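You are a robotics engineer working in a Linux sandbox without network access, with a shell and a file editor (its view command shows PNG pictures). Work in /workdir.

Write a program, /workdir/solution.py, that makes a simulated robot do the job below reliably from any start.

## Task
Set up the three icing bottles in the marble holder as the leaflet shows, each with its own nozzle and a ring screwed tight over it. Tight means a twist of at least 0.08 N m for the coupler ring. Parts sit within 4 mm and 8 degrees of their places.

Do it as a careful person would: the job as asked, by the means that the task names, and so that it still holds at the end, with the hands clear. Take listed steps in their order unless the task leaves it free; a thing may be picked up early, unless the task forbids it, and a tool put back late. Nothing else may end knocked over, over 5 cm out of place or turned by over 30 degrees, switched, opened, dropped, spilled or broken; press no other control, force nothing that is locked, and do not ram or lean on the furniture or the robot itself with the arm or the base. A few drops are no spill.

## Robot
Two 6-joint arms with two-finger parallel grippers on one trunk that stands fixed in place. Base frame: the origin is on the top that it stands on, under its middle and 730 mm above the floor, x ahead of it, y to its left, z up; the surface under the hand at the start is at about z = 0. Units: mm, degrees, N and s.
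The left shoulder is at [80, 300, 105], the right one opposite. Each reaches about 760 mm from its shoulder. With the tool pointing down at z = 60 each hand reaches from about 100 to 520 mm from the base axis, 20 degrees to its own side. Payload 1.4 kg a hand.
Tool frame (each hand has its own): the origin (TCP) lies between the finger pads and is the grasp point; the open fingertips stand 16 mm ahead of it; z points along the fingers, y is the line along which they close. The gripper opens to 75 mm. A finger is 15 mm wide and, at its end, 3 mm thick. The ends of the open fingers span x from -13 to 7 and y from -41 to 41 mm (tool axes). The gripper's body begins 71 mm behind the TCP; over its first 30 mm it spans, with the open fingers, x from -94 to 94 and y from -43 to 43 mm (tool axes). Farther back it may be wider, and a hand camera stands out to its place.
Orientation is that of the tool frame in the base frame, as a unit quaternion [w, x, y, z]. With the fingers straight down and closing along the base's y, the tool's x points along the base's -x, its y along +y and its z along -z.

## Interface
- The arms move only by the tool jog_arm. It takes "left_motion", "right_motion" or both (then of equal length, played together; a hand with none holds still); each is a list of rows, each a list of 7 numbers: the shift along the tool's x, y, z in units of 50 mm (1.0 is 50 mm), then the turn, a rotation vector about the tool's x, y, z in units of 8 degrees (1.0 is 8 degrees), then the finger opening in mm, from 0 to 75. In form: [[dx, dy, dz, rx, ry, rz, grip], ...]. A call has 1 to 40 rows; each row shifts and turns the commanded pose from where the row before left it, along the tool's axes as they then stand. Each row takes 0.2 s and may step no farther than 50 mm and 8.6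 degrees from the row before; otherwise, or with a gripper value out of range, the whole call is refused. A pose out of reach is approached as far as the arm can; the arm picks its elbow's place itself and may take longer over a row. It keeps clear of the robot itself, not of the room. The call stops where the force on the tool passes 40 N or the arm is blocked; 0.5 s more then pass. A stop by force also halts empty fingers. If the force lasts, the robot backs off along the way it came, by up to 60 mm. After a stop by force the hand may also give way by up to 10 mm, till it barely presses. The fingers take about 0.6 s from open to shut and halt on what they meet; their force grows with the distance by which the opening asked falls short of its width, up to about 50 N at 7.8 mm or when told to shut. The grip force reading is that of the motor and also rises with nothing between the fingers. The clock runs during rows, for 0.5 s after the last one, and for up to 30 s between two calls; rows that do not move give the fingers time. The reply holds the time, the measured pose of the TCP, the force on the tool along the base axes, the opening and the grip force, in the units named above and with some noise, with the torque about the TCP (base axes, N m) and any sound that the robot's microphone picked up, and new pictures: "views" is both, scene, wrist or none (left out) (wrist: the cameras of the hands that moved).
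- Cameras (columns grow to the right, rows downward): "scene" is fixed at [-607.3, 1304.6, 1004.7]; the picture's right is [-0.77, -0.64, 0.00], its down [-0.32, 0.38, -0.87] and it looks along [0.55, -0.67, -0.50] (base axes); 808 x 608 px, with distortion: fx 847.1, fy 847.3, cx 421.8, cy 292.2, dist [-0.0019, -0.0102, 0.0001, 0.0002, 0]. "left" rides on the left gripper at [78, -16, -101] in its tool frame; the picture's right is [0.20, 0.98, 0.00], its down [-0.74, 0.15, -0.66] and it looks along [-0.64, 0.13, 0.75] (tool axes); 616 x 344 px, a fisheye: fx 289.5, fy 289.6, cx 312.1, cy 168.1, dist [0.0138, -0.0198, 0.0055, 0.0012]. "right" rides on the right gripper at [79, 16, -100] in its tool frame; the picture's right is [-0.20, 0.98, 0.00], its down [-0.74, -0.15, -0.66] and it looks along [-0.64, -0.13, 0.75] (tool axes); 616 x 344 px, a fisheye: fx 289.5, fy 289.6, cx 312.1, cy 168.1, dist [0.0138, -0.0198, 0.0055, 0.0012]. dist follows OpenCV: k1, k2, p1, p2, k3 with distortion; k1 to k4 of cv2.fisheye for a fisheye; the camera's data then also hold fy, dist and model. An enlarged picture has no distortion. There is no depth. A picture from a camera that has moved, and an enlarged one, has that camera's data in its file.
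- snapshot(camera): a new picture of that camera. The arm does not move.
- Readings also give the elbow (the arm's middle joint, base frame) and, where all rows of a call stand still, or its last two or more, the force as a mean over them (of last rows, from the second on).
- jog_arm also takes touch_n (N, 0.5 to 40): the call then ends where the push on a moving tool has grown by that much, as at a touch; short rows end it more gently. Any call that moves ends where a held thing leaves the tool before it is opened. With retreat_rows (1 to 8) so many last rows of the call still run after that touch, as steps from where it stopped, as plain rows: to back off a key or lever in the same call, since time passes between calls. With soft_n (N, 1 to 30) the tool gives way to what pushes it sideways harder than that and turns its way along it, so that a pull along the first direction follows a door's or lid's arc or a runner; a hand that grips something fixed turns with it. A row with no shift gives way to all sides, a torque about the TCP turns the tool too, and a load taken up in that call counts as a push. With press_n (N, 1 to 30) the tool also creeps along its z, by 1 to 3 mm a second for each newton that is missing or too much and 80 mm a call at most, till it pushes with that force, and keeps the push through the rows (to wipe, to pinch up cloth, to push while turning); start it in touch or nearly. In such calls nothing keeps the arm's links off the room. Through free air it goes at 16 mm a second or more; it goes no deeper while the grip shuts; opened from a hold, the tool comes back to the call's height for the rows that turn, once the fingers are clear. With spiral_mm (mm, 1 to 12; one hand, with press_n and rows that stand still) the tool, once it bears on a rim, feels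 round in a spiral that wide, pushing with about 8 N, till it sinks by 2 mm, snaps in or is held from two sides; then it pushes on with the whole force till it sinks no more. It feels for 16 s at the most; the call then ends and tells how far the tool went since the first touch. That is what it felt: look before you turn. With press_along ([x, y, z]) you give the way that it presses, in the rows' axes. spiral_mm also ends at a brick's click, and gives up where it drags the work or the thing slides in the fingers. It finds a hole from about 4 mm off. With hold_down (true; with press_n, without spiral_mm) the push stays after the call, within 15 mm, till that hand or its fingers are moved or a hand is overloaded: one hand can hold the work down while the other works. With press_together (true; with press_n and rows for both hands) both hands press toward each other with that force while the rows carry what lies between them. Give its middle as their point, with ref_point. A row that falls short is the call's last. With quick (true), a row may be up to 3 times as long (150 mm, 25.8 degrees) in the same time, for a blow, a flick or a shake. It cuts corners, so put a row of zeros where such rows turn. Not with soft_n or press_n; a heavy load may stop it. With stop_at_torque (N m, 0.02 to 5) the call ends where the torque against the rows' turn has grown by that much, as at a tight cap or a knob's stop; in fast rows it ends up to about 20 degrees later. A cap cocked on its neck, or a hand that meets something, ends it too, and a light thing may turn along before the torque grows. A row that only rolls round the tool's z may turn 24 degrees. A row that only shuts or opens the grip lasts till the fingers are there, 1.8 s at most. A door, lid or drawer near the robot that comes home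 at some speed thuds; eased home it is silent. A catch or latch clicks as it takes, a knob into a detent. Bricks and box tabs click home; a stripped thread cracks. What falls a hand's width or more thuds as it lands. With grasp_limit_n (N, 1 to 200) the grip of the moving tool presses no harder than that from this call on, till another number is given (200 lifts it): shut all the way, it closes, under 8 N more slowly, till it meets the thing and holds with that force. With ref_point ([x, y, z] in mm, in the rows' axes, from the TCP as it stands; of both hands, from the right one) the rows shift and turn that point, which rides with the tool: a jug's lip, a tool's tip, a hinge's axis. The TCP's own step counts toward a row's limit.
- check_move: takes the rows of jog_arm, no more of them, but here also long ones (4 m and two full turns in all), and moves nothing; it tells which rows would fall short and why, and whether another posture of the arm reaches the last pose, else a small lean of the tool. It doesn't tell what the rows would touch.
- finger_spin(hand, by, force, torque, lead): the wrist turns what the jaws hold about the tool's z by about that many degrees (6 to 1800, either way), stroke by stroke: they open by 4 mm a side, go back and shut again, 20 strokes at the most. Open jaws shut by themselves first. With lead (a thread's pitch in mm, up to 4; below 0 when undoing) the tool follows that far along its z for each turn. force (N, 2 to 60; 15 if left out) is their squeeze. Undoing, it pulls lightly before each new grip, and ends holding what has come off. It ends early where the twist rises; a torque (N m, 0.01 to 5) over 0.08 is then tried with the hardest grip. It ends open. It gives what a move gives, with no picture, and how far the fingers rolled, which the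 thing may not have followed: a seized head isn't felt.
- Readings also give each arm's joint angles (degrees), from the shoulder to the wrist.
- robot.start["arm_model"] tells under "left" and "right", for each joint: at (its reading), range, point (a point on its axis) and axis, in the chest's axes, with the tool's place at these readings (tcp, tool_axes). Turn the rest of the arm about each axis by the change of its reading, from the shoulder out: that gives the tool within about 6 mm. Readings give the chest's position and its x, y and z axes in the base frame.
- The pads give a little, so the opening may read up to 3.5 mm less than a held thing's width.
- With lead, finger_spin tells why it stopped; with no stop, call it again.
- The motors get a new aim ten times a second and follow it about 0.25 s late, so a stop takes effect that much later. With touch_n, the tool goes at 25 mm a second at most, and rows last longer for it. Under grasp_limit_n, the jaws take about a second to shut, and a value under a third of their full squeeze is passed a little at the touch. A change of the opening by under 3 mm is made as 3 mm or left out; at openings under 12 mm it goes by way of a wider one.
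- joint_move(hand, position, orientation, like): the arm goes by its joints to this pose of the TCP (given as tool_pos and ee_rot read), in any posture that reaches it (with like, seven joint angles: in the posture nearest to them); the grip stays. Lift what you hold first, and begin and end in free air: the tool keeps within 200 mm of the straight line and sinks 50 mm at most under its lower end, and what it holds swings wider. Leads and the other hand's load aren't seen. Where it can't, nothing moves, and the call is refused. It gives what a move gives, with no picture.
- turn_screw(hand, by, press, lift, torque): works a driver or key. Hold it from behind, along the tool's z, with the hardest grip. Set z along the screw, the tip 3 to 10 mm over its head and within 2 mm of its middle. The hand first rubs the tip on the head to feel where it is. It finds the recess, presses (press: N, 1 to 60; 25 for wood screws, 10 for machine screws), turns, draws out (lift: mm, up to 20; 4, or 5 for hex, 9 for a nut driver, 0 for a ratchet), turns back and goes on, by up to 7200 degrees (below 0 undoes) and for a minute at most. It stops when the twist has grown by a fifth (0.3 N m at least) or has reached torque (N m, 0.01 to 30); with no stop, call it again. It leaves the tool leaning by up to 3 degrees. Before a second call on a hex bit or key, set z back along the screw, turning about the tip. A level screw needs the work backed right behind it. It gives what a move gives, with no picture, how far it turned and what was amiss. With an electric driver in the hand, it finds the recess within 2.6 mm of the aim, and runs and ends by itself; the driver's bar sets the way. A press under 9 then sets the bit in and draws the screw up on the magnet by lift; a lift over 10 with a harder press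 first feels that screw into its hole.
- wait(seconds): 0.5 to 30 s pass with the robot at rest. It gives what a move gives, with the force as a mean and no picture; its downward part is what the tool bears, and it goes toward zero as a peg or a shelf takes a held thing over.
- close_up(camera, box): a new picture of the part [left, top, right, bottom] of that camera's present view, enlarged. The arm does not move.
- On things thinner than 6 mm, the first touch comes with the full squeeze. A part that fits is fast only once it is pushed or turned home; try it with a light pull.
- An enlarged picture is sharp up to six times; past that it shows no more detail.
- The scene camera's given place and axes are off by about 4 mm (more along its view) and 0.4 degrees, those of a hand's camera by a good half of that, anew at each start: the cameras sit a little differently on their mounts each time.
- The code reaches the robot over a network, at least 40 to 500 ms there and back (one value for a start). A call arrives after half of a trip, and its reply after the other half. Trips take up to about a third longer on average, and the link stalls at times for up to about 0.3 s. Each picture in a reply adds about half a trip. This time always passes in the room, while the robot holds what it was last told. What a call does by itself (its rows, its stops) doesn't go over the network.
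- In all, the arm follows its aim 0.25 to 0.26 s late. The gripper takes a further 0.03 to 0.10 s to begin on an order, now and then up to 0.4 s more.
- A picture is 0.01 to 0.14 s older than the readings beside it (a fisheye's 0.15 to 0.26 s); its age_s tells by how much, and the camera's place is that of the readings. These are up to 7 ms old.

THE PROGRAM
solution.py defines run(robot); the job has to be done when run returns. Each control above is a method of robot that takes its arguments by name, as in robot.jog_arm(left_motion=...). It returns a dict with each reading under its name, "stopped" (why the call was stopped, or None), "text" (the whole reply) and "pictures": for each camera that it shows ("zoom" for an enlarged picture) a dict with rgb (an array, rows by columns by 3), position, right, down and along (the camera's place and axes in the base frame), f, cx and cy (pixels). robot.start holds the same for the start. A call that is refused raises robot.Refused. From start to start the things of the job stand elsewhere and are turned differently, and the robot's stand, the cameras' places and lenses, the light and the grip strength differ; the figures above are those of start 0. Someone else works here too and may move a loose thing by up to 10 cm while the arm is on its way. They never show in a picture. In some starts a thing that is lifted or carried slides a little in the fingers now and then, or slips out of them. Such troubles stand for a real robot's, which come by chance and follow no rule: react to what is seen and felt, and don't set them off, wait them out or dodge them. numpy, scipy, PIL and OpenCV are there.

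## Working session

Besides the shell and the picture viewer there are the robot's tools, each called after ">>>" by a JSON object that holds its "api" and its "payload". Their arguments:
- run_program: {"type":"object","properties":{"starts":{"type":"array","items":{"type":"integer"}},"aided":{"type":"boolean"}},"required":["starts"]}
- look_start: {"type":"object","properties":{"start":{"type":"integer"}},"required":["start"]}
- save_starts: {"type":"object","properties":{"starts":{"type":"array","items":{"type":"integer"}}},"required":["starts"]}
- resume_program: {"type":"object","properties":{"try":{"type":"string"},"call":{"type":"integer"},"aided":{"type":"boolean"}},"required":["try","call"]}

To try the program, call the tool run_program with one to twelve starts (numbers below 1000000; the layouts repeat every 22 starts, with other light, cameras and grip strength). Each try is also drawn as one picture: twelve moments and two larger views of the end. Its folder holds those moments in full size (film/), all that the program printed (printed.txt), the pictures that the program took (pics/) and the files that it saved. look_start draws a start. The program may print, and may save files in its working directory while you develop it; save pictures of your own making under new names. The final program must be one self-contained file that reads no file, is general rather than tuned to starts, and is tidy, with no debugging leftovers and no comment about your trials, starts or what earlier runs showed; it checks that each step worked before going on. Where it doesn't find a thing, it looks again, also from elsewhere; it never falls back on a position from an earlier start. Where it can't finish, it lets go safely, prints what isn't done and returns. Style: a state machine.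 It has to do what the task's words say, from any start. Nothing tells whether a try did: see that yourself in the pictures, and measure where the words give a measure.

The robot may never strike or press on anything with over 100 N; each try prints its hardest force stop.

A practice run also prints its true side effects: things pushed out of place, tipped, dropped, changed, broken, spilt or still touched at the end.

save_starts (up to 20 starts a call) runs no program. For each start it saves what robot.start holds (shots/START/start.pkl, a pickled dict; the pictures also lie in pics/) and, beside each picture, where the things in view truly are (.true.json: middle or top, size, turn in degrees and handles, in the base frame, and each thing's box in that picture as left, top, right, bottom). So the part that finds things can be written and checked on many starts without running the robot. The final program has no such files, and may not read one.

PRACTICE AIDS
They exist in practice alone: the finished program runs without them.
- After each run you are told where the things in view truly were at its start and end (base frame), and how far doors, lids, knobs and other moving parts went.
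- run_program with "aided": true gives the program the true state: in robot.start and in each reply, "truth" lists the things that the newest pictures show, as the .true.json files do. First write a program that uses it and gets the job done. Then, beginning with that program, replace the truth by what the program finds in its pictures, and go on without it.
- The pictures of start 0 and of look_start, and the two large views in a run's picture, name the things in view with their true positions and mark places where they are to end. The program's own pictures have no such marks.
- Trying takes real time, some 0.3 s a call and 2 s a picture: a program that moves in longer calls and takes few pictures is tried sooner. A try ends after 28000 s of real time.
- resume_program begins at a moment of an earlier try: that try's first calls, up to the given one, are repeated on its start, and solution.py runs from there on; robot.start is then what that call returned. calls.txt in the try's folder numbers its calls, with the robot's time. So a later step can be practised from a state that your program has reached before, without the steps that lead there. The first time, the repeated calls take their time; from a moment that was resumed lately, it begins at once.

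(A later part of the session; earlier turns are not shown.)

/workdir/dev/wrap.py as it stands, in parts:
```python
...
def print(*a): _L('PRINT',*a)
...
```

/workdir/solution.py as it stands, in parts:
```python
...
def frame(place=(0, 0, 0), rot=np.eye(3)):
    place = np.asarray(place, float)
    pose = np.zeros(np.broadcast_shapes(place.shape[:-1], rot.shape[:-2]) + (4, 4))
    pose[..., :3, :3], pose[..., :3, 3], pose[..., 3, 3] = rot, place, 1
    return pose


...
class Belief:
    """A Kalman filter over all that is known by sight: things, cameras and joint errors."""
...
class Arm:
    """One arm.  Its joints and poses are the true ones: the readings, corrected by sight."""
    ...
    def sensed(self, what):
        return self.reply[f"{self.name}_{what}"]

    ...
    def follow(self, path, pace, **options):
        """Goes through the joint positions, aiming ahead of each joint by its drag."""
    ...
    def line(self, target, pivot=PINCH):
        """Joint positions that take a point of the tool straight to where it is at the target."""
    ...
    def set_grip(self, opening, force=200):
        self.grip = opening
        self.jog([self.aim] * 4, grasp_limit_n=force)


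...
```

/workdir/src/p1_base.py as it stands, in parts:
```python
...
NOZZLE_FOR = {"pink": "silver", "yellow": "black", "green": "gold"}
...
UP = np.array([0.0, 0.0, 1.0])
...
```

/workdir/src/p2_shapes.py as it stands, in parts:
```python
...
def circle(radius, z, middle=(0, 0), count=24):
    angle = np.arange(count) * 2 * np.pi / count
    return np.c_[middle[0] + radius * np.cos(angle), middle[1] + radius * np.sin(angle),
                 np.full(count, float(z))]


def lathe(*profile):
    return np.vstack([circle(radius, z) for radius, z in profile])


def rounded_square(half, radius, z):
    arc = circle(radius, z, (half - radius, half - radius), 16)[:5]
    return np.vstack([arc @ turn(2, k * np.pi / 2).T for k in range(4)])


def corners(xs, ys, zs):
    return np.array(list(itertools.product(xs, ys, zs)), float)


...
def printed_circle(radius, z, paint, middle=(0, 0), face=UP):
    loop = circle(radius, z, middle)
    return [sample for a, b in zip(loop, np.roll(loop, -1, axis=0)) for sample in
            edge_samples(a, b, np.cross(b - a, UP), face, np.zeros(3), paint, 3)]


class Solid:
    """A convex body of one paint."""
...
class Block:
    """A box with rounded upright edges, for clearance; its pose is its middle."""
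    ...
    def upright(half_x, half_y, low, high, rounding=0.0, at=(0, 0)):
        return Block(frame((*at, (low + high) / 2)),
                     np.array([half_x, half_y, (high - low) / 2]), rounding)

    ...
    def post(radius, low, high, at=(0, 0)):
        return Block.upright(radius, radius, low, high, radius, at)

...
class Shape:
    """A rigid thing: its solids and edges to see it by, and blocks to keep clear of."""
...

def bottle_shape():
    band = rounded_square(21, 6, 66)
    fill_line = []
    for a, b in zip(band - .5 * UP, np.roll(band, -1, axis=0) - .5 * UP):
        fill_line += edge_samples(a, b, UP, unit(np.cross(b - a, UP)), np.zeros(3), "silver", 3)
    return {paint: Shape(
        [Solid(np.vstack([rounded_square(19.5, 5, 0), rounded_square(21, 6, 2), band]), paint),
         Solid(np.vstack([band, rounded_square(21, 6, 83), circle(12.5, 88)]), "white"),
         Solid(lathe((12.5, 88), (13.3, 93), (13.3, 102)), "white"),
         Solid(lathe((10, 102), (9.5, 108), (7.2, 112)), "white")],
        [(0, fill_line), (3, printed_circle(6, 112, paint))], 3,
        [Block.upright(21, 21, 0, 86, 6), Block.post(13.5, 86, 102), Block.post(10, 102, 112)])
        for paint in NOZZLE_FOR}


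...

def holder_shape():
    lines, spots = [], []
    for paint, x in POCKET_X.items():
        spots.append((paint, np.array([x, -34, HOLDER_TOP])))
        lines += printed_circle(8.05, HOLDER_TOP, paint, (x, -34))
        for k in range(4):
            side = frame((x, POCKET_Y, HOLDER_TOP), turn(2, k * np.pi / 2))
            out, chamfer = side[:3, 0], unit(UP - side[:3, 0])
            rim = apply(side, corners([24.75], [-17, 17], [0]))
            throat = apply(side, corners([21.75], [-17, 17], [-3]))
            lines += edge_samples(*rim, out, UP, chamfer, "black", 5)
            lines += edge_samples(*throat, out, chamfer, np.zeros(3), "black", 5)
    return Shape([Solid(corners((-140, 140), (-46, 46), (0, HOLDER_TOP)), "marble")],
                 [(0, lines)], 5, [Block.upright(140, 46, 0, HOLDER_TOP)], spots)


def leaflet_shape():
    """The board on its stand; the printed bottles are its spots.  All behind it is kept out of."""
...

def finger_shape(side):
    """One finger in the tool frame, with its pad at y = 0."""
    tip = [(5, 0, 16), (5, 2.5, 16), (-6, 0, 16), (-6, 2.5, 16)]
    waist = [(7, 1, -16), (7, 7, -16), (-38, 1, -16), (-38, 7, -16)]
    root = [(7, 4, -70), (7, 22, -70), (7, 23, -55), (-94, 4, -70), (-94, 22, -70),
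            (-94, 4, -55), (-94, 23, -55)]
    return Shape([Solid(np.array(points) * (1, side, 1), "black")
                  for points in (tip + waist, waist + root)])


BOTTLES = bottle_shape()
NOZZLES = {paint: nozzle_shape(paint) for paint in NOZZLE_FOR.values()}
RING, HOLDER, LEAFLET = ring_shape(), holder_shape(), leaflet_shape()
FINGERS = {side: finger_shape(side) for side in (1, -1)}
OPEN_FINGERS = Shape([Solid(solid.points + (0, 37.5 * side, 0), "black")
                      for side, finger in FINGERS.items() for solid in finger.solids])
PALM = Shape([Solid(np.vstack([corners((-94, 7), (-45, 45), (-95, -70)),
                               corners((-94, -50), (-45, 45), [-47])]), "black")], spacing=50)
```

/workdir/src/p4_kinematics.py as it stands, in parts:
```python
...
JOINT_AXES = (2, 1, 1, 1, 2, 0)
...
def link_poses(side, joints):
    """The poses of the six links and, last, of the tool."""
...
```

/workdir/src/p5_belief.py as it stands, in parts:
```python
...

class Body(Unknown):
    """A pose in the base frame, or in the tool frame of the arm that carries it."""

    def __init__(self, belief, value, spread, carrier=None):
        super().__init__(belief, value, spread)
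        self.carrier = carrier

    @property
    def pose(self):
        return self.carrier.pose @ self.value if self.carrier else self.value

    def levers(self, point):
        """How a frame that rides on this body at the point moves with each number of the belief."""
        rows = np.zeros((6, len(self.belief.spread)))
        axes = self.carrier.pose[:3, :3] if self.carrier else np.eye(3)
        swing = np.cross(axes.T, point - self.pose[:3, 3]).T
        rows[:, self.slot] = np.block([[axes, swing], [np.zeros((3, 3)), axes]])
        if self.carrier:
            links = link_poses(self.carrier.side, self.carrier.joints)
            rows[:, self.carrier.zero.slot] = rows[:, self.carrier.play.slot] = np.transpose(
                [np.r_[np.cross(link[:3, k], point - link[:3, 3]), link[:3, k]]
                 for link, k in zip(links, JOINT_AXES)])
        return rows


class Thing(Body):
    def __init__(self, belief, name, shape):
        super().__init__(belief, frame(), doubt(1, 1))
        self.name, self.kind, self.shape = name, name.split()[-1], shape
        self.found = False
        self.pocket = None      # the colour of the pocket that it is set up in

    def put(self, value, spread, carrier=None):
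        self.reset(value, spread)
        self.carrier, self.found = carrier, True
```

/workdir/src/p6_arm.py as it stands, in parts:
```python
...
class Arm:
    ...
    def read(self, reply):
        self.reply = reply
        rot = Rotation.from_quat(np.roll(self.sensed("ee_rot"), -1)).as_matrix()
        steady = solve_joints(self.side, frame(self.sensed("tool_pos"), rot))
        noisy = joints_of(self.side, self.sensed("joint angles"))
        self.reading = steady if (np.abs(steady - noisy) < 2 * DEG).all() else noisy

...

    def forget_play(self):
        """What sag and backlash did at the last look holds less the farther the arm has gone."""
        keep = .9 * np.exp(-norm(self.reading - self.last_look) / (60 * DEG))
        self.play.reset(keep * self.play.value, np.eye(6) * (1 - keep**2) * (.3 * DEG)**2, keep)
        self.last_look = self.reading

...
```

```bash
cd /workdir && cat src/p9_job.py dev/wrap.py dev/show.py build.sh
```

```text
# ----------------------------------------------------------------------------------- job

MOST_SETBACKS = 30
# Heights over its seat by which a part goes down; it is lined up at the first.
DESCENT = {"bottle": (35, 20, 0), "nozzle": (16, 0), "ring": (54, 38, 18, 7, 0)}
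THREAD_TURN = 720 * DEG


def in_fingers(pose):
    """How unsure a held part's pose is: it can slide between the pads and swing about them."""
    return doubt((3, .5, 3), (1, 5, 1), pose[:3, 3] - PINCH)


class Job:
    """The state machine.  Each state is a method that returns the next state."""

    def __init__(self, robot):
        self.robot, self.world = robot, World(robot)
        self.move = None        # the transfer under way
        self.ring = None        # the ring being screwed
        self.tight = set()      # pockets whose ring is tight
        self.setbacks = 0

    def run(self):
        state = self.raise_hands
        while state:
            try:
                state = state()
            except (Setback, self.robot.Refused) as trouble:
                print(f"While in {state.__name__}: {trouble}")
                self.setbacks += 1
                state = self.recover if self.setbacks < MOST_SETBACKS else None

    # ---- common moves

    def go(self, arm, joints):
        for other in self.world.arms:
            if other is not arm:
                self.park(other)
        arm.travel(self.world.room(arm, arm.gap).route(joints))

    def go_to(self, arm, pose, pivot=PINCH):
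        joints, leans = arm.solve(pose[None], apply(pose, pivot)[None], 35 * DEG, DEG)
        if np.isinf(leans[0]):
            raise Setback(f"the {arm.name} arm does not reach its place")
        self.go(arm, joints[0])

    def park(self, arm):
        if np.abs(arm.joints - parked(arm.side)).max() > 6 * DEG:
            arm.travel(self.world.room(arm, arm.gap).route(parked(arm.side)))

    def look_at(self, points, distance, arms=None):
        """Takes the hand that sees the points best to where it does, and returns its view."""
        score, joints, arm = max(((*viewpoint(self.world, arm, points, distance), arm)
                                  for arm in arms or self.world.arms), key=lambda option: option[0])
        if score <= 0:
            raise Setback("no hand can look there")
        arm.viewpoints.append(joints)
        self.go(arm, joints)
        return self.world.hand_view(arm)

    def missing(self):
        return [thing for thing in [self.world.holder] + self.world.parts if not thing.found]

    # ---- finding things

    def raise_hands(self):
        for arm in self.world.arms:
            self.world.find_mount(self.world.hand_view(arm), arm)
            arm.travel([*arm.line(frame(170 * UP) @ arm.pose), parked(arm.side)])
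        return self.survey

    def survey(self):
        world = self.world
        world.study(world.scene_view())
        for x, y in itertools.product((180, 540), (0, 400, -400)):
            view = world.close_view(np.array([x, y, 20]), 250) if self.missing() else None
            if view:
                world.study(view)
        return self.calibrate

    def calibrate(self):
        world = self.world
        if world.holder.found:
            for arm in world.arms:
                for distance in (380, 300, 240):
                    points = apply(world.holder.pose, HOLDER.points)
                    world.study(self.look_at(points, distance, [arm]))
        return self.search

    def search(self):
        for attempt in range(14):
            if not self.missing():
                return self.choose
            self.world.study(self.look_at(self.world.unsearched(np.array([300, 0, 0]), 400), 330))
        raise Setback("not found: " + ", ".join(thing.name for thing in self.missing()))

    # ---- moving a part

    def choose(self):
        world = self.world
        pockets = sorted(POCKET_X, key=lambda pocket: -min(
            norm(world.seat("bottle", pocket)[:3, 3] - foot(side)) for side in SIDES.values()))
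        self.ring = next((part for part in world.parts if part.kind == "ring" and part.pocket
                          and part.pocket not in self.tight), None)
        if self.ring:
            return self.screw
        step = min(len(world.stack(pocket)) for pocket in pockets)
        if step == 3:
            return self.inspect
        for pocket in pockets:
            if len(world.stack(pocket)) == step:
                name = (f"{pocket} bottle", f"{NOZZLE_FOR[pocket]} nozzle", "ring")[step]
                self.move = cheapest(plan_transfer(world, part, pocket) for part in world.parts
                                     if part.name == name and not part.pocket)
                if np.isfinite(self.move.cost):
                    return self.approach
        raise Setback(f"no hand can bring the {self.move.part.name} to its place")

    def approach(self):
        world, part, pick = self.world, self.move.part, self.move.pick
        arm, planned = pick.arm, part.pose
        self.go_to(arm, pick.tool(planned, 1))
        arm.set_grip(pick.grip.opening)
        if world.study(world.hand_view(arm))[part] is False:
            part.found = False
            return self.search
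        change = offset(part.pose, planned)
        if norm(change[:3]) > 12 or norm(change[3:]) > 10 * DEG:
            return self.choose
        arm.settle(pick.tool(part.pose, .4), within=4)
        if not world.observe(world.hand_view(arm), part):
            part.found = False
            raise Setback(f"the {part.name} is not where it was")
        arm.settle(pick.tool(part.pose, .1), within=2.5)
        arm.settle(pick.tool(part.pose))
        return self.grasp

    def check_hold(self):
        grip, arm = self.move.pick.grip, self.move.pick.arm
        if not grip.width - 5 < arm.gap < grip.width + 3:
            raise Setback(f"the {self.move.part.name} is not held well: the opening is {arm.gap} mm")

    def measure_hold(self):
        """Looks how the part sits in the fingers and where the things around its seat are."""
        world, part, arm = self.world, self.move.part, self.move.pick.arm
        view = world.hand_view(arm)
        self.check_hold()
        part.reset(part.value, in_fingers(part.value))
        seen = world.observe(view, part)
        for thing in [world.holder] + world.stack(self.move.pocket):
            world.observe(view, thing)
        return seen

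    def grasp(self):
        part, pick = self.move.part, self.move.pick
        pick.arm.set_grip(0, pick.grip.force)
        self.check_hold()
        held = inv(pick.grip.pose)
        part.put(held, in_fingers(held), pick.arm)
        pick.arm.travel(pick.arm.line(frame(40 * UP) @ pick.arm.pose), 12)
        self.measure_hold()
        return self.carry

    def over_target(self, height):
        """The tool's pose that has the held part so high over its target, and the pivot for it."""
        move = self.move
        if move.pocket:
            move.target = self.world.seat(move.part.kind, move.pocket)
        return frame(height * UP) @ move.target @ move.place.spin @ inv(move.part.value), move.part.value[:3, 3]

    def carry(self):
        self.go_to(self.move.place.arm, *self.over_target(self.move.place.way[2] + 8))
        return self.insert

    def insert(self):
        move, arm = self.move, self.move.place.arm
        first, *heights = DESCENT[move.part.kind] if move.pocket else (20, 0)
        self.measure_hold()
        for _ in range(3):
            arm.settle(*self.over_target(first))
            self.measure_hold()
            if norm((move.part.pose - move.target)[:2, 3]) < 1.5:
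                break
        for height in heights:
            arm.follow(arm.line(*self.over_target(height - 1.5)), 6)
            if (move.part.pose - move.target)[2, 3] > height + 1.5:
                pose, pivot = self.over_target(height - 3)
                spiral = [radius * turn(2, radius * 2.5)[:, 0] for radius in np.arange(1, 6, .35)]
                arm.follow([arm.line(frame(shift) @ pose, pivot)[-1] for shift in spiral + [0 * UP]], 2)
            self.check_hold()
            if (move.part.pose - move.target)[2, 3] > height + 4:
                arm.travel(arm.line(*self.over_target(first + 10)), 12)
                raise Setback(f"the {move.part.name} does not go down")
        return self.release

    def release(self):
        world, move, part, arm = self.world, self.move, self.move.part, self.move.place.arm
        arm.set_grip(move.pick.grip.width + 18)
        part.put(move.target @ move.place.spin, doubt(2, 3) if move.pocket else on_table(4, 8))
        part.pocket = move.pocket
        arm.travel(arm.line(frame(move.place.way) @ arm.pose), 12)
        world.observe(world.hand_view(arm), part)
        return self.choose

    # ---- screwing

    def screw(self):
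        world, ring = self.world, self.ring
        ring.reset(world.seat("ring", ring.pocket), doubt(1.5, 1))
        strokes = plan_strokes(world, ring)
        visit, arm = strokes.visit, strokes.visit.arm
        self.go_to(arm, visit.tool(ring.pose, 1))
        arm.set_grip(visit.grip.opening)
        for share in (.5, 0):
            view = world.hand_view(arm)
            for thing in [world.holder] + world.stack(ring.pocket):
                world.observe(view, thing)
            axis = frame(ring.pose[:3, 3], turn(2, heading(ring.pose)))
            arm.settle(visit.tool(axis, share))
        done, angle = 0.0, 0.0

        def swing(start, end):
            sunk = (SEAT_HEIGHT["ring"] - RING_HOME) * min(done / THREAD_TURN, 1)
            poses = np.array([visit.tool(frame(-sunk * UP) @ axis @ turned(2, a)) for a in np.linspace(start, end, 16)])
            return arm.solve(poses, poses[:, :3, 3] + poses[:, :3, :3] @ PINCH, 20 * DEG, .5 * DEG)[0]

        while done < THREAD_TURN + 2 * np.pi:
            arm.travel(swing(angle, strokes.back))
            arm.set_grip(0, visit.grip.force)
            before = arm.pose
            stopped = arm.follow(swing(strokes.back, strokes.forth), 26, stop_at_torque=.2)
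            angle = strokes.back + offset(arm.pose, before)[5]
            done += strokes.back - angle
            if stopped:
                arm.follow(swing(angle, angle - 9 * DEG), 8)
                self.tight.add(ring.pocket)
            arm.set_grip(visit.grip.opening)
            if stopped:
                break
        arm.travel(swing(angle, 0))
        arm.travel(arm.line(visit.tool(axis, 1)), 16)
        ring.reset(frame(-6 * UP) @ ring.pose, doubt((1, 1, 4), 2))
        view = world.hand_view(arm)
        for thing in [world.holder] + world.stack(ring.pocket):
            world.observe(view, thing)
        print("turned", done / DEG)
        self.tight.add(ring.pocket)
        return self.choose

    def inspect(self):
        for arm in self.world.arms:
            self.park(arm)

    def recover(self):
        return None


def run(robot):
    Job(robot).run()


# ======================= development wrapper (not part of the solution)
import pickle as _pk, time as _time, traceback as _tb, os as _os
np.set_printoptions(precision=1,suppress=True,linewidth=220)
_log=open('log.txt','w');_S={'truth':[],'n':0,'clock':0,'views':0,'job':None,'note':[]}
def _L(*a): _print(*a,file=_log,flush=True)
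_print=print
def print(*a): _L('PRINT',*a)
def _true(th,pose):
    c=[t for t in _S['truth'] if all(k in t['name'] for k in th.name.split())]
    if not c: return None
    return min(c,key=lambda t:norm(t['centre']-apply(pose,th.shape.middle)))
def _err(th,pose=None):
    pose=th.pose if pose is None else pose;t=_true(th,pose)
    if t is None: return '?'
    dy=(heading(pose)/DEG-t['yaw']+45)%90-45 if th.kind in('bottle','holder','leaflet') else 0
    return '%s y%.0f lean %.0f/%s'%(apply(pose,th.shape.middle)-t['centre'],dy,lean(pose)/DEG,t.get('tilt'))
class _Robot:
    def __init__(s,r): s.r=r;s.start=r.start;s.Refused=r.Refused;_S['truth']=r.start.get('truth',[]);_os.makedirs('views',exist_ok=True)
    def __getattr__(s,n):
        def call(**k):
            r=getattr(s.r,n)(**k);_S['n']+=1;_S['clock']=r.get('clock',_S['clock'])
            if r.get('pictures'):
                _S['pic']=list(r['pictures'].values())[0]
                if 'truth' in r: _S['truth']=r['truth']
            if n=='jog_arm':
                h='left' if 'left_motion' in k else 'right'
                _L('   #%d %.0fs %s %drows'%(_S['n'],r['clock'],h[0],len(k[h+'_motion'])),r[h+'_tool_pos'],'F',r[h+'_ft_force'],'Tz',r[h+'_wrist_torque'][2],'gap',r[h+'_finger_gap'],'STOP '+r['stopped'] if r['stopped'] else '',*['SOUND %s'%r[x] for x in r if 'sound' in x or 'heard' in x])
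            return r
        return call
def _wrap(cls,name,after):
    f=getattr(cls,name)
    def g(self,*a,**k):
        r=f(self,*a,**k);after(self,r,*a);return r
    g.__name__=name;setattr(cls,name,g)
def _view(w,v,*a):
    if v is None: return
    _S['views']+=1;v.id=_S['views'];_L('  VIEW %d call %d'%(v.id,_S['n']),'scene' if v.camera is w.scene else v.camera.carrier.name)
    p=dict(_S['pic']);p['rgb']=cv2.imencode('.png',p['rgb'])[1]
    _pk.dump(dict(pic=p,lens=v.lens,scale=v.focal[0]/p['f'],cam='scene' if v.camera is w.scene else v.camera.carrier.name,truth=_S['truth'],spread=w.belief.spread.astype(np.float64),values=[u.value for u in w.belief.unknowns],state=_S.get('state'),
        things=[(t.found,t.pocket,t.carrier and t.carrier.name) for t in w.things],arms=[(a.reading,a.gap) for a in w.arms]),open('views/%03d.pkl'%v.id,'wb'))
for _n in('hand_view','scene_view','close_view'): _wrap(World,_n,_view)
def _sight(w,s,v,th,*a): _S['last']=s
_wrap(World,'sight',_sight)
def _obs(w,r,v,th,*a):
    s=_S.pop('last',None)
    if s and s.shown>0: _L('    OBS',th.name,'H' if th.carrier else 'P' if th.pocket else 'T',r,'m%.2f s%.2f p%.2f'%(s.match,s.shown,s.paint),'d%.0f'%norm(th.pose[:3,3]-v.eye),_err(th))
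_wrap(World,'observe',_obs)
_wrap(World,'accept',lambda w,r,v,th,s,*a:_S.update(acc=s))
_wrap(World,'discover',lambda w,r,v,th,*a:r and _L('    FOUND',th.name,'m%.2f s%.2f p%.2f'%(_S['acc'].match,_S['acc'].shown,_S['acc'].paint),th.pose[:3,3],_err(th)))
_wrap(World,'find_mount',lambda w,r,v,a:_L('    MOUNT m%.2f'%_S['last'].match,offset(a.camera.value,camera_mount(a.side))*[1,1,1,57,57,57]))
def _state(name):
    f=getattr(Job,name)
    def g(self):
        m=self.move;_S['state']=name;x=''
        if name=='approach': x='%s %s tilt %.0f w%.0f cost %.1f -> %s %s'%(m.part.name,m.pick.arm.name,np.arctan2(-m.pick.grip.pose[2,0],-m.pick.grip.pose[2,2])/DEG,m.pick.grip.width,m.cost,m.pocket,m.target[:3,3])
        _L('STATE',name,'call',_S['n'],'cpu %.0f'%_time.process_time(),x)
        return f(self)
    g.__name__=name;setattr(Job,name,g)
for _n in('raise_hands','survey','calibrate','search','choose','approach','grasp','carry','insert','release','verify','screw','engage','tighten','unscrew','inspect','recover','finish','give_up','put_back'):
    if hasattr(Job,_n): _state(_n)
def run(robot):
    j=Job(_Robot(robot))
    try: j.run()
    except Exception: _L('CRASH',_tb.format_exc());_print('CRASH')
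    _L('END tight',len(j.tight),'setbacks',j.setbacks,'cpu %.0f'%_time.process_time(),[(a.zero.value/DEG,a.drag/DEG) for a in j.world.arms])
    _print('tight',len(j.tight),'setbacks',j.setbacks)
from load import *
def restore(run,i):
    d=pickle.load(open(glob.glob(f'/workdir/runs/{run}*/views/{i:03d}.pkl')[0],'rb'))
    w=World(Fake(start(0)));A={a.name:a for a in w.arms}
    n=min(len(d['spread']),len(w.belief.spread));w.belief.spread[:n,:n]=d['spread'][:n,:n]
    for u,v in zip(w.belief.unknowns,d['values']): u.value=v
    for t,(f,p,c) in zip(w.things,d['things']): t.found,t.pocket,t.carrier=f,p,A.get(c)
    for a,(q,g) in zip(w.arms,d['arms']): a.reading=q;a.reply=dict(a.reply);a.reply[a.name+'_finger_gap']=g
    p=d['pic'];p['rgb']=cv2.imdecode(p['rgb'],1)
    v=w.locate(View(w.scene if d['cam']=='scene' else A[d['cam']].camera,p,d['lens'],d['scale']))
    return w,v,d
def picture(run,i,plain=False,k=1):
    w,v,d=restore(run,i)
    if not plain:
        for t in w.things:
            if t.found: w.observe(v,t)
    im=draw(v,[] if plain else [(t.shape,t.pose,w.others(t),(255,0,0)) for t in w.things if t.found],k)
    cv2.putText(im,f"{i} {d['state']}",(4,16),0,.55,(255,255,0),2);return im
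if __name__=='__main__':
    a=sys.argv[1:];plain='-p' in a;a=[x for x in a if x!='-p'];ims=[]
    for x in a:
        if '_' in x: run=x
        else: ims.append(picture(run,int(x),plain,2 if len(a)==2 else 1))
    if len(ims)==1: montage(ims,1,'a.png')
    else: montage(ims,2 if len(ims)<7 else 3,'a.png',(616,344) if len(ims)<7 else (462,258))
#!/bin/sh
cd /workdir
if [ "$1" = final ]; then cat src/p*.py > solution.py; else cat src/p*.py dev/wrap.py > solution.py; fi
python -m py_compile solution.py
```

```bash
cd /workdir && cat dev/load.py dev/util.py dev/t2.py && ls runs | tail -20 && ls shots/0 shots/0/pics && python -c "
import json
d=json.load(open('shots/0/pics/000_scene.true.json'));print(json.dumps(d)[:2500])"
```

```text
import glob
for _f in sorted(glob.glob('/workdir/src/p*.py')):
    exec(compile(open(_f).read(),_f,'exec'))
from util import truth,start,montage,rectify,fixcam
import pickle,sys,time
np.set_printoptions(precision=2,suppress=True,linewidth=200)
def shape_of(n):
    w=n.split()[0]
    return {'marble':HOLDER,'leaflet':LEAFLET,'coupler':RING,**BOTTLES,**NOZZLES}[w]
def tpose(t): return frame(t['centre'][:2]+[t['foot_top_z'][0]],turn(2,t['yaw']*DEG))
def draw(view,items,k=1,crop=None):
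    im=cv2.resize(view.rgb.clip(0,255).astype(np.uint8),None,fx=k,fy=k,interpolation=cv2.INTER_CUBIC)
    for sh,pose,others,col in items:
        o=Outline(view,sh,pose,list(others))
        for p in o.pixels: cv2.circle(im,tuple(((p+.5)*k-.5).round().astype(int).tolist()),0 if k<2 else 1,col,-1)
    if crop is not None:
        c=(view.project(apply(items[0][1],items[0][0].middle))*k);im=cv2.getRectSubPix(im,(crop,crop),(float(round(c[0]))+.5,float(round(c[1]))+.5))
    return im
class Fake:
    def __init__(s,st): s.start=st
def match_truth(w,T):
    out={};rings=[t for t in T if 'ring' in t['name']]
    for th in w.things:
        if th.kind=='ring':
            if rings:
                t=min(rings,key=lambda t:norm(np.array(t['centre'][:2])-th.pose[:2,3])) if th.found else rings[0]
                out[th]=t
                if not th.found or norm(np.array(t['centre'][:2])-th.pose[:2,3])<30: rings.remove(t)
        else:
            for t in T:
                if all(k in t['name'] for k in th.name.split()): out[th]=t
    return out
def true_world(s):
    w=World(Fake(start(s)));T={}
    for k in (s%22,s%22+22):
        if k<40:
            for t in truth(k): T[(t['name'],round(t['centre'][0]/5) if 'ring' in t['name'] else 0,round(t['centre'][1]/5) if 'ring' in t['name'] else 0)]=t
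    for th,t in match_truth(w,list(T.values())).items(): th.put(tpose(t),doubt(1,1))
    return w
import json,pickle,numpy as np
def truth(s):
    t={}
    for c in ['scene','left','right']:
        d=json.load(open(f'/workdir/shots/{s}/pics/000_{c}.true.json'))
        for th in d['things']:
            t[(th['name'],tuple(th['centre']))]=th
    return list(t.values())
def start(s):
    return pickle.load(open(f'/workdir/shots/{s}/start.pkl','rb'))
import cv2
from PIL import Image
def montage(ims,cols,path,size=None):
    if size: ims=[cv2.resize(x,size,interpolation=cv2.INTER_AREA) for x in ims]
    h,w=ims[0].shape[:2];rows=(len(ims)+cols-1)//cols
    M=np.zeros((rows*h,cols*w,3),np.uint8)
    for i,x in enumerate(ims): M[i//cols*h:i//cols*h+h,i%cols*w:i%cols*w+w]=x
    Image.fromarray(M).save('/workdir/out/'+path)
def proj(p,X):
    d=np.asarray(X,float)-p['position'];x=d@p['right'];y=d@p['down'];z=d@p['along']
    fy=p.get('fy',p['f']);k=p.get('dist')
    if p.get('model')=='fisheye':
        r=np.hypot(x,y)+1e-9;t=np.arctan2(r,z);t2=t*t;s=t*(1+t2*(k[0]+t2*(k[1]+t2*(k[2]+t2*k[3]))))/r;x=x*s;y=y*s
    else:
        x=x/z;y=y/z
        if k is not None:
            r2=x*x+y*y;s=1+r2*(k[0]+r2*k[1]);x,y=x*s+2*k[2]*x*y+k[3]*(r2+2*x*x),y*s+k[2]*(r2+2*y*y)+2*k[3]*x*y
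    return np.stack([p['cx']+p['f']*x,p['cy']+fy*y],-1)
def rectify(p,o,u,v,xr,yr,s,grid=None):
    xs=np.arange(xr[0],xr[1],1/s);ys=np.arange(yr[1],yr[0],-1/s)
    X=np.array(o)+xs[None,:,None]*np.array(u)+ys[:,None,None]*np.array(v)
    uv=proj(p,X).astype(np.float32)
    im=cv2.remap(p['rgb'],uv[...,0],uv[...,1],cv2.INTER_LINEAR)
    if grid:
        ov=im.copy()
        for x in range(int(np.ceil(xr[0]/grid)*grid),int(xr[1]),grid):
            c=int((x-xr[0])*s);cv2.line(ov,(c,0),(c,9999),(255,0,0),1)
        for y in range(int(np.ceil(yr[0]/grid)*grid),int(yr[1]),grid):
            c=int((yr[1]-y)*s);cv2.line(ov,(0,c),(9999,c),(255,0,0),1)
        im=cv2.addWeighted(im,.7,ov,.3,0)
        for x in range(int(np.ceil(xr[0]/grid)*grid),int(xr[1]),grid): cv2.putText(im,str(x),(int((x-xr[0])*s)+1,10),0,.35,(255,255,0),1)
        for y in range(int(np.ceil(yr[0]/grid)*grid),int(yr[1]),grid): cv2.putText(im,str(y),(0,int((yr[1]-y)*s)-1),0,.35,(255,255,0),1)
    return im
def fixcam(s,p):
    # true scene camera pose from the boxes
    from scipy.optimize import least_squares
    from scipy.spatial.transform import Rotation as Rot
    T=json.load(open(f'/workdir/shots/{s}/pics/000_scene.true.json'))['things'];p0=start(s)['pictures']['scene']
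    def mk(p,x):
        R=Rot.from_rotvec(x[3:]).as_matrix();q=dict(p);q['position']=p['position']+x[:3]
        for k in('right','down','along'): q[k]=R@p[k]
        return q
    def f(x):
        q=mk(p0,x);out=[]
        for t in T:
            if 'box' not in t or ('ring' not in t['name'] and 'holder' not in t['name']): continue
            a=np.radians(t['yaw'])
            if 'ring' in t['name']:
                an=np.linspace(0,6.28,30);L=np.array([[18*np.cos(b),18*np.sin(b),z] for b in an for z in(-9,8)])
            else: L=np.array([[i,j,k] for i in(-.5,.5) for j in(-.5,.5) for k in(-.5,.5)])*t['size']
            uv=proj(q,L@Rot.from_rotvec([0,0,a]).as_matrix().T+t['centre'])
            out+=list(np.r_[uv.min(0),uv.max(0)]-t['box'])
        return np.r_[out,x[:3]/5,x[3:]/.007]
    r=least_squares(f,np.zeros(6),loss='soft_l1');return mk(p,r.x),r
from load import *
for s in map(int,sys.argv[1:]):
    w=true_world(s);t0=time.time()
    w.table[:]=(MAP_XY[...,0]>60)&(np.abs(MAP_XY[...,1])<560)
    for a in w.arms: a.reading=parked(a.side)
    out=[]
    order=sorted(POCKET_X,key=lambda p:-min(norm(w.seat('bottle',p)[:3,3]-foot(a.side)) for a in w.arms))
    def tilt(g): return round(np.arctan2(-g.pose[2,0],-g.pose[2,2])/DEG)
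    def goto(a,P,piv,gap):
        for b in w.arms:
            if b is not a: b.reading=parked(b.side)
        q=a.solve(P[None],piv[None],30*DEG,DEG)[0][0]
        try: w.room(a,gap).route(q)
        except Setback: R=w.room(a,gap);out.append('NOROUTE');print(a.joints/DEG,q/DEG,len(R.exits(a.joints)),len(R.exits(q)),R.clearance(np.array([a.joints,q])),gap)
        a.reading=q
    for kind in('bottle','nozzle','ring'):
        out.append('|')
        for pk in order:
            c=[p for p in w.parts if p.found and not p.pocket and p.name in({'bottle':pk+' bottle','nozzle':NOZZLE_FOR[pk]+' nozzle','ring':'ring'}[kind],)]
            if not c: out.append('-');continue
            for it in range(4):
                tr=cheapest([plan_transfer(w,p,pk) for p in c]);p=tr.part;a=tr.pick.arm
                out.append('%s%d%s%s:%.0f'%(a.name[0],tilt(tr.pick.grip),'n' if tr.pick.grip.width==26.5 else '','' if tr.pocket else '>',tr.cost))
                if np.isinf(tr.cost): p.put(w.seat(kind,pk),doubt(1,1));p.pocket=pk;break
                P=tr.pick.tool(p.pose,1);goto(a,P,apply(P,PINCH),tr.pick.grip.opening)
                P=frame(40*UP)@tr.pick.tool(p.pose);a.reading=a.solve(P[None],apply(P,PINCH)[None],30*DEG,DEG)[0][0]
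                p.put(inv(tr.pick.grip.pose),doubt(1,1),a);goto(a,tr.place.tool(tr.target,1),tr.target[:3,3]+tr.place.way,tr.pick.grip.width)
                p.put(tr.target,doubt(1,1));p.pocket=tr.pocket
                if tr.pocket: break
            if kind=='ring':
                try: st=plan_strokes(w,p);out.append('(%s%d %d)'%(st.visit.arm.name[0],tilt(st.visit.grip),(st.back-st.forth)/DEG))
                except Setback: out.append('NOSCREW')
    print(s,' '.join(out),'%.0fs'%(time.time()-t0),flush=True)
003_start21
003_start7
004_start16
005_start34
005_start9
006_start34
007_start34
008_start34
009_start0
009_start3
009_start34
009_start9
010_start34
011_start34
012_start0
012_start11
012_start2
012_start3
012_start7
012_start9
shots/0:
pics
start.pkl

shots/0/pics:
000_left.json
000_left.png
000_left.true.json
000_right.json
000_right.png
000_right.true.json
000_scene.json
000_scene.png
000_scene.true.json
{"time_s": 0.0, "things": [{"name": "marble bottle holder", "centre": [402.0, 199.0, 19.0], "size": [280.0, 92.0, 38.0], "yaw": 83.0, "tilt": 0, "foot_top_z": [0.0, 38.0], "box": [314, 300, 443, 382]}, {"name": "pink icing bottle", "centre": [437.0, 427.0, 56.0], "size": [42.0, 42.0, 112.0], "yaw": 89.0, "tilt": 0, "foot_top_z": [0.0, 112.0], "box": [273, 340, 304, 398]}, {"name": "silver star nozzle", "centre": [179.0, 89.0, 21.0], "size": [26.0, 26.0, 42.0], "yaw": -159.0, "tilt": 0, "foot_top_z": [0.0, 42.0], "box": [492, 345, 504, 366]}, {"name": "yellow icing bottle", "centre": [308.0, 479.0, 56.0], "size": [42.0, 42.0, 112.0], "yaw": 177.0, "tilt": 0, "foot_top_z": [0.0, 112.0], "box": [300, 378, 332, 439]}, {"name": "black round nozzle", "centre": [360.0, -147.0, 21.0], "size": [26.0, 26.0, 42.0], "yaw": 172.0, "tilt": 0, "foot_top_z": [0.0, 42.0], "box":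 [486, 274, 498, 293]}, {"name": "green icing bottle", "centre": [519.0, 168.0, 56.0], "size": [42.0, 42.0, 112.0], "yaw": -110.0, "tilt": 0, "foot_top_z": [0.0, 112.0], "box": [338, 293, 363, 328]}, {"name": "gold fluted nozzle", "centre": [352.0, -212.0, 21.0], "size": [26.0, 26.0, 42.0], "yaw": -168.0, "tilt": 0, "foot_top_z": [0.0, 42.0], "box": [504, 264, 515, 284]}, {"name": "coupler ring", "centre": [537.0, 255.0, 9.0], "size": [36.0, 36.0, 18.0], "yaw": 123.0, "tilt": 0, "foot_top_z": [0.0, 18.0], "box": [308, 324, 326, 340]}, {"name": "coupler ring", "centre": [593.0, -68.0, 9.0], "size": [36.0, 36.0, 18.0], "yaw": 19.0, "tilt": 0, "foot_top_z": [0.0, 18.0], "box": [388, 262, 403, 275]}, {"name": "coupler ring", "centre": [312.0, -2.0, 9.0], "size": [36.0, 36.0, 18.0], "yaw": -138.0, "tilt": 0, "foot_top_z": [0.0, 18.0], "box": [476, 312, 480, 324]}, {"name": "leaflet", "centre": [737.0, 292.0, 133.0], "size": [420.0, 193.0, 265.0], "yaw": -89.0, "tilt": 0, "foot_top_z": [0.0, 265.0], "box": [130, 168, 322, 368]}]}
```

View /workdir/start0/pics/000_scene.png

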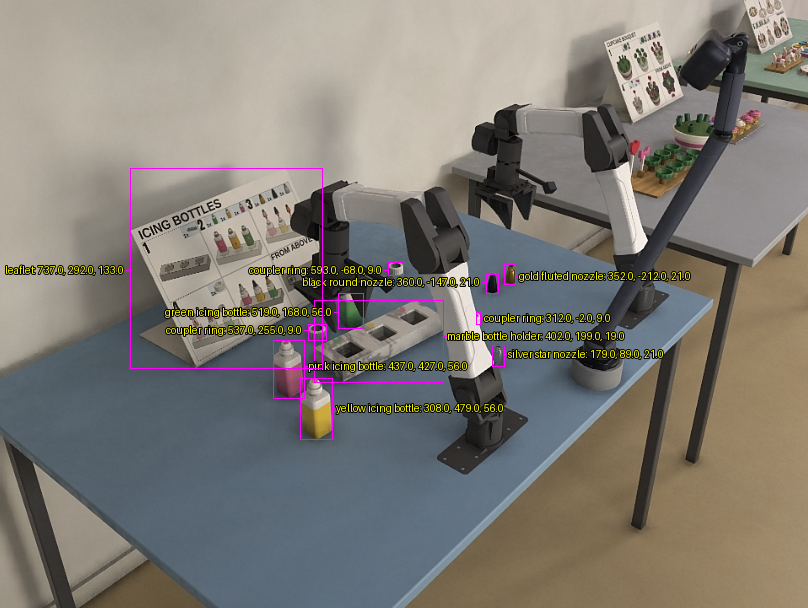

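```bash
cd /workdir && python - <<'EOF'
import re
def sub(path,a,b,count=1):
    s=open(path).read()
    assert a in s,(path,a)
    open(path,'w').write(s.replace(a,b,count))
p='src/p2_shapes.py'
s=open(p).read()
i=s.index('def bottle_shape');j=s.index('def holder_shape')
s=s[:i]+'''def bottle_shape(paint):
    level = rounded_square(21, 8, 67)
    return Shape(
        [Solid(np.vstack([rounded_square(20.3, 7.5, 0), rounded_square(21, 8, 2), level]), paint),
         Solid(np.vstack([level, rounded_square(21, 8, 81), circle(12.6, 88.3)]), "white"),
         Solid(lathe((12.6, 88.3), (13.5, 93), (13.5, 102)), "white"),
         Solid(lathe((9.6, 102), (9.5, 108), (8.1, 112)), "white")],
        [(3, printed_circle(6.1, 112.3, paint))], 3,
        [Block.upright(21, 21, 0, 86, 8), Block.post(13.5, 86, 102), Block.post(10, 102, 112)])


def nozzle_shape(paint):
    return Shape([Solid(lathe((12.1, 1.2), (11.8, 12), (9, 27), (5.7, 42)), paint),
                  Solid(lathe((13.4, 0), (13.4, 1.2)), paint)],
                 blocks=[Block.post(13, 0, 16), Block.post(11, 16, 29), Block.post(8, 29, 42)])


def ring_shape():
    return Shape([Solid(lathe((18.7, 0), (18.7, 16), (17, 18)), "white")],
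                 [(0, printed_circle(12.5, 18, "black")),
                  (0, printed_circle(14.5, 0, "black", face=-UP))],
                 blocks=[Block.post(18.7, 0, 18)])


'''+s[j:]
i=s.index('def finger_shape')
s=s[:i]+'''def finger_shape(side):
    """One finger in the tool frame, with its pad at y = 0."""
    tip = corners((6.7, -5.6), (.3, 3), [16])
    waist = corners((7, -27.8), (.6, 7.7), [-11.7])
    root = np.vstack([[(7, 25.3, -53.9)], corners([7], (4, 25.2), [-62]),
                      corners([-94], (9, 20), (-55, -70))])
    return Shape([Solid(np.vstack(points) * (1, side, 1), "black")
                  for points in ((tip, waist), (waist, root))])


BOTTLES = {paint: bottle_shape(paint) for paint in NOZZLE_FOR}
NOZZLES = {paint: nozzle_shape(paint) for paint in NOZZLE_FOR.values()}
RING, HOLDER, LEAFLET = ring_shape(), holder_shape(), leaflet_shape()
FINGERS = {side: finger_shape(side) for side in (1, -1)}
OPEN_FINGERS = Shape([Solid(solid.points + (0, 37.5 * side, 0), "black")
                      for side, finger in FINGERS.items() for solid in finger.solids])
PALM = Shape([Solid(corners((-94, 8), (-70, 70), (-95, -61)), "black"),
              Solid(corners((-94, -50), (-45, 45), (-70, -47)), "black")], spacing=50)
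'''
open(p,'w').write(s)

p='src/p5_belief.py'
s=open(p).read()
i=s.index('class Body');j=s.index('class Thing')
s=s[:i]+'''class Body(Unknown):
    """A pose in the base frame, or in the frame of what carries it: an arm or another body."""

    def __init__(self, belief, value, spread, carrier=None):
        super().__init__(belief, value, spread)
        self.carrier = carrier

    @property
    def pose(self):
        return self.carrier.pose @ self.value if self.carrier else self.value

    def levers(self, point):
        """How a frame that rides on this body at the point moves with each number of the belief."""
        rows = self.carrier.levers(point) if self.carrier else np.zeros((6, len(self.belief.spread)))
        axes = self.carrier.pose[:3, :3] if self.carrier else np.eye(3)
        swing = np.cross(axes.T, point - self.pose[:3, 3]).T
        rows[:, self.slot] = np.block([[axes, swing], [np.zeros((3, 3)), axes]])
        return rows


'''+s[j:]
open(p,'w').write(s)
sub('src/p6_arm.py','''    def forget_play(self):''','''    def levers(self, point):
        """How a frame that rides on the tool at the point moves with each number of the belief."""
        rows = np.zeros((6, len(self.zero.belief.spread)))
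        rows[:, self.zero.slot] = rows[:, self.play.slot] = np.transpose(
            [np.r_[np.cross(link[:3, k], point - link[:3, 3]), link[:3, k]]
             for link, k in zip(link_poses(self.side, self.joints), JOINT_AXES)])
        return rows

    def forget_play(self):''')
EOF
grep -n "STOP\|SOUND" runs/012_start3/log.txt | head; grep -n "STATE" runs/012_start3/log.txt | head -20; ls runs/012_start3; tail -8 runs/012_start3/calls.txt | cut -c1-250
```

```text
139:   #40 90s l 16rows [448.3, 96.8, 237.3] F [-1.6, -0.5, -0.9] Tz 0.01 gap 0.0 STOP stopped in row 6 (left hand): the held thing left the tool; the commanded pose is now the measured one SOUND thud
1:STATE raise_hands call 0 cpu 1 
10:STATE survey call 4 cpu 1 
45:STATE calibrate call 11 cpu 8 
108:STATE search call 24 cpu 14 
109:STATE choose call 24 cpu 14 
110:STATE approach call 24 cpu 14 green bottle left tilt 20 w42 cost 0.1 -> green [365.   -3.   10.1]
131:STATE grasp call 36 cpu 15 
138:STATE carry call 39 cpu 15 
141:STATE recover call 40 cpu 15 
calls.txt
film
film.png
log.txt
pics
printed.txt
solution.py
views
33 76.7 s jog_arm
34 78.0 s jog_arm
35 79.5 s jog_arm
36 80.8 s jog_arm
37 83.7 s jog_arm
38 85.7 s jog_arm
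39 86.6 s jog_arm
40 90.2 s jog_arm
```

```bash
cd /workdir && cat src/p[1-6]*.py > solution.py && cat >> solution.py <<'EOF'
def run(robot):
    arm=Arm(robot,'left',Belief())
    arm.set_grip(0,200)
    for k in range(8):
        s=arm.follow(arm.line(frame(30*UP)@arm.pose),8)
        print(arm.reply['clock'],arm.pose[:3,3].round(),arm.gap,arm.sensed('gripper_force'),s)
        if s: break
EOF
```

```text
(no output)
```

>>> {"api": "resume_program", "payload": {"try": "012_start3", "call": 36}}

```text
start 3: the program ran to its end; ended at 91 s after 5 calls; force stops 0; side effects: none; picture: runs/013_start3/film.png
truly, at the start (base frame, mm): marble bottle holder middle [298.0, 51.0, 19.0], turned -43.0 degrees; pink icing bottle middle [641.0, 208.0, 56.0], turned -136.0 degrees; silver star nozzle middle [128.0, 72.0, 21.0], turned -74.0 degrees; yellow icing bottle middle [434.0, 219.0, 56.0], turned 139.0 degrees; black round nozzle middle [182.0, 45.0, 21.0], turned -53.0 degrees; green icing bottle middle [476.0, 113.0, 56.0], turned 131.0 degrees; gold fluted nozzle middle [331.0, -150.0, 21.0], turned 138.0 degrees; coupler ring middle [88.0, -39.0, 9.0], turned 179.0 degrees; coupler ring middle [229.0, -133.0, 9.0], turned -119.0 degrees; coupler ring middle [244.0, -57.0, 9.0], turned -132.0 degrees; leaflet middle [609.0, -61.0, 133.0], turned -141.0 degrees
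truly, at the end (base frame, mm): marble bottle holder middle [298.0, 51.0, 19.0], turned -43.0 degrees; pink icing bottle middle [641.0, 208.0, 56.0], turned -136.0 degrees; silver star nozzle middle [128.0, 72.0, 21.0], turned -74.0 degrees; yellow icing bottle middle [434.0, 219.0, 56.0], turned 139.0 degrees; black round nozzle middle [182.0, 45.0, 21.0], turned -53.0 degrees; green icing bottle middle [519.0, 54.0, 21.0], turned -104.0 degrees; gold fluted nozzle middle [331.0, -150.0, 21.0], turned 138.0 degrees; coupler ring middle [88.0, -39.0, 9.0], turned 179.0 degrees; coupler ring middle [229.0, -133.0, 9.0], turned -119.0 degrees; coupler ring middle [244.0, -57.0, 9.0], turned -132.0 degrees; leaflet middle [611.0, -64.0, 133.0], turned -141.0 degrees
84.9 [475. 113. 103.] 41.6 49.9 None
86.8 [472. 114. 132.] 41.6 49.4 None
88.8 [471. 115. 162.] 41.6 50.1 None
90.7 [472. 114. 186.] 8.9 0.0 stopped in row 6 (left hand): the held thing left the tool; the commanded pose is now the measured one
```

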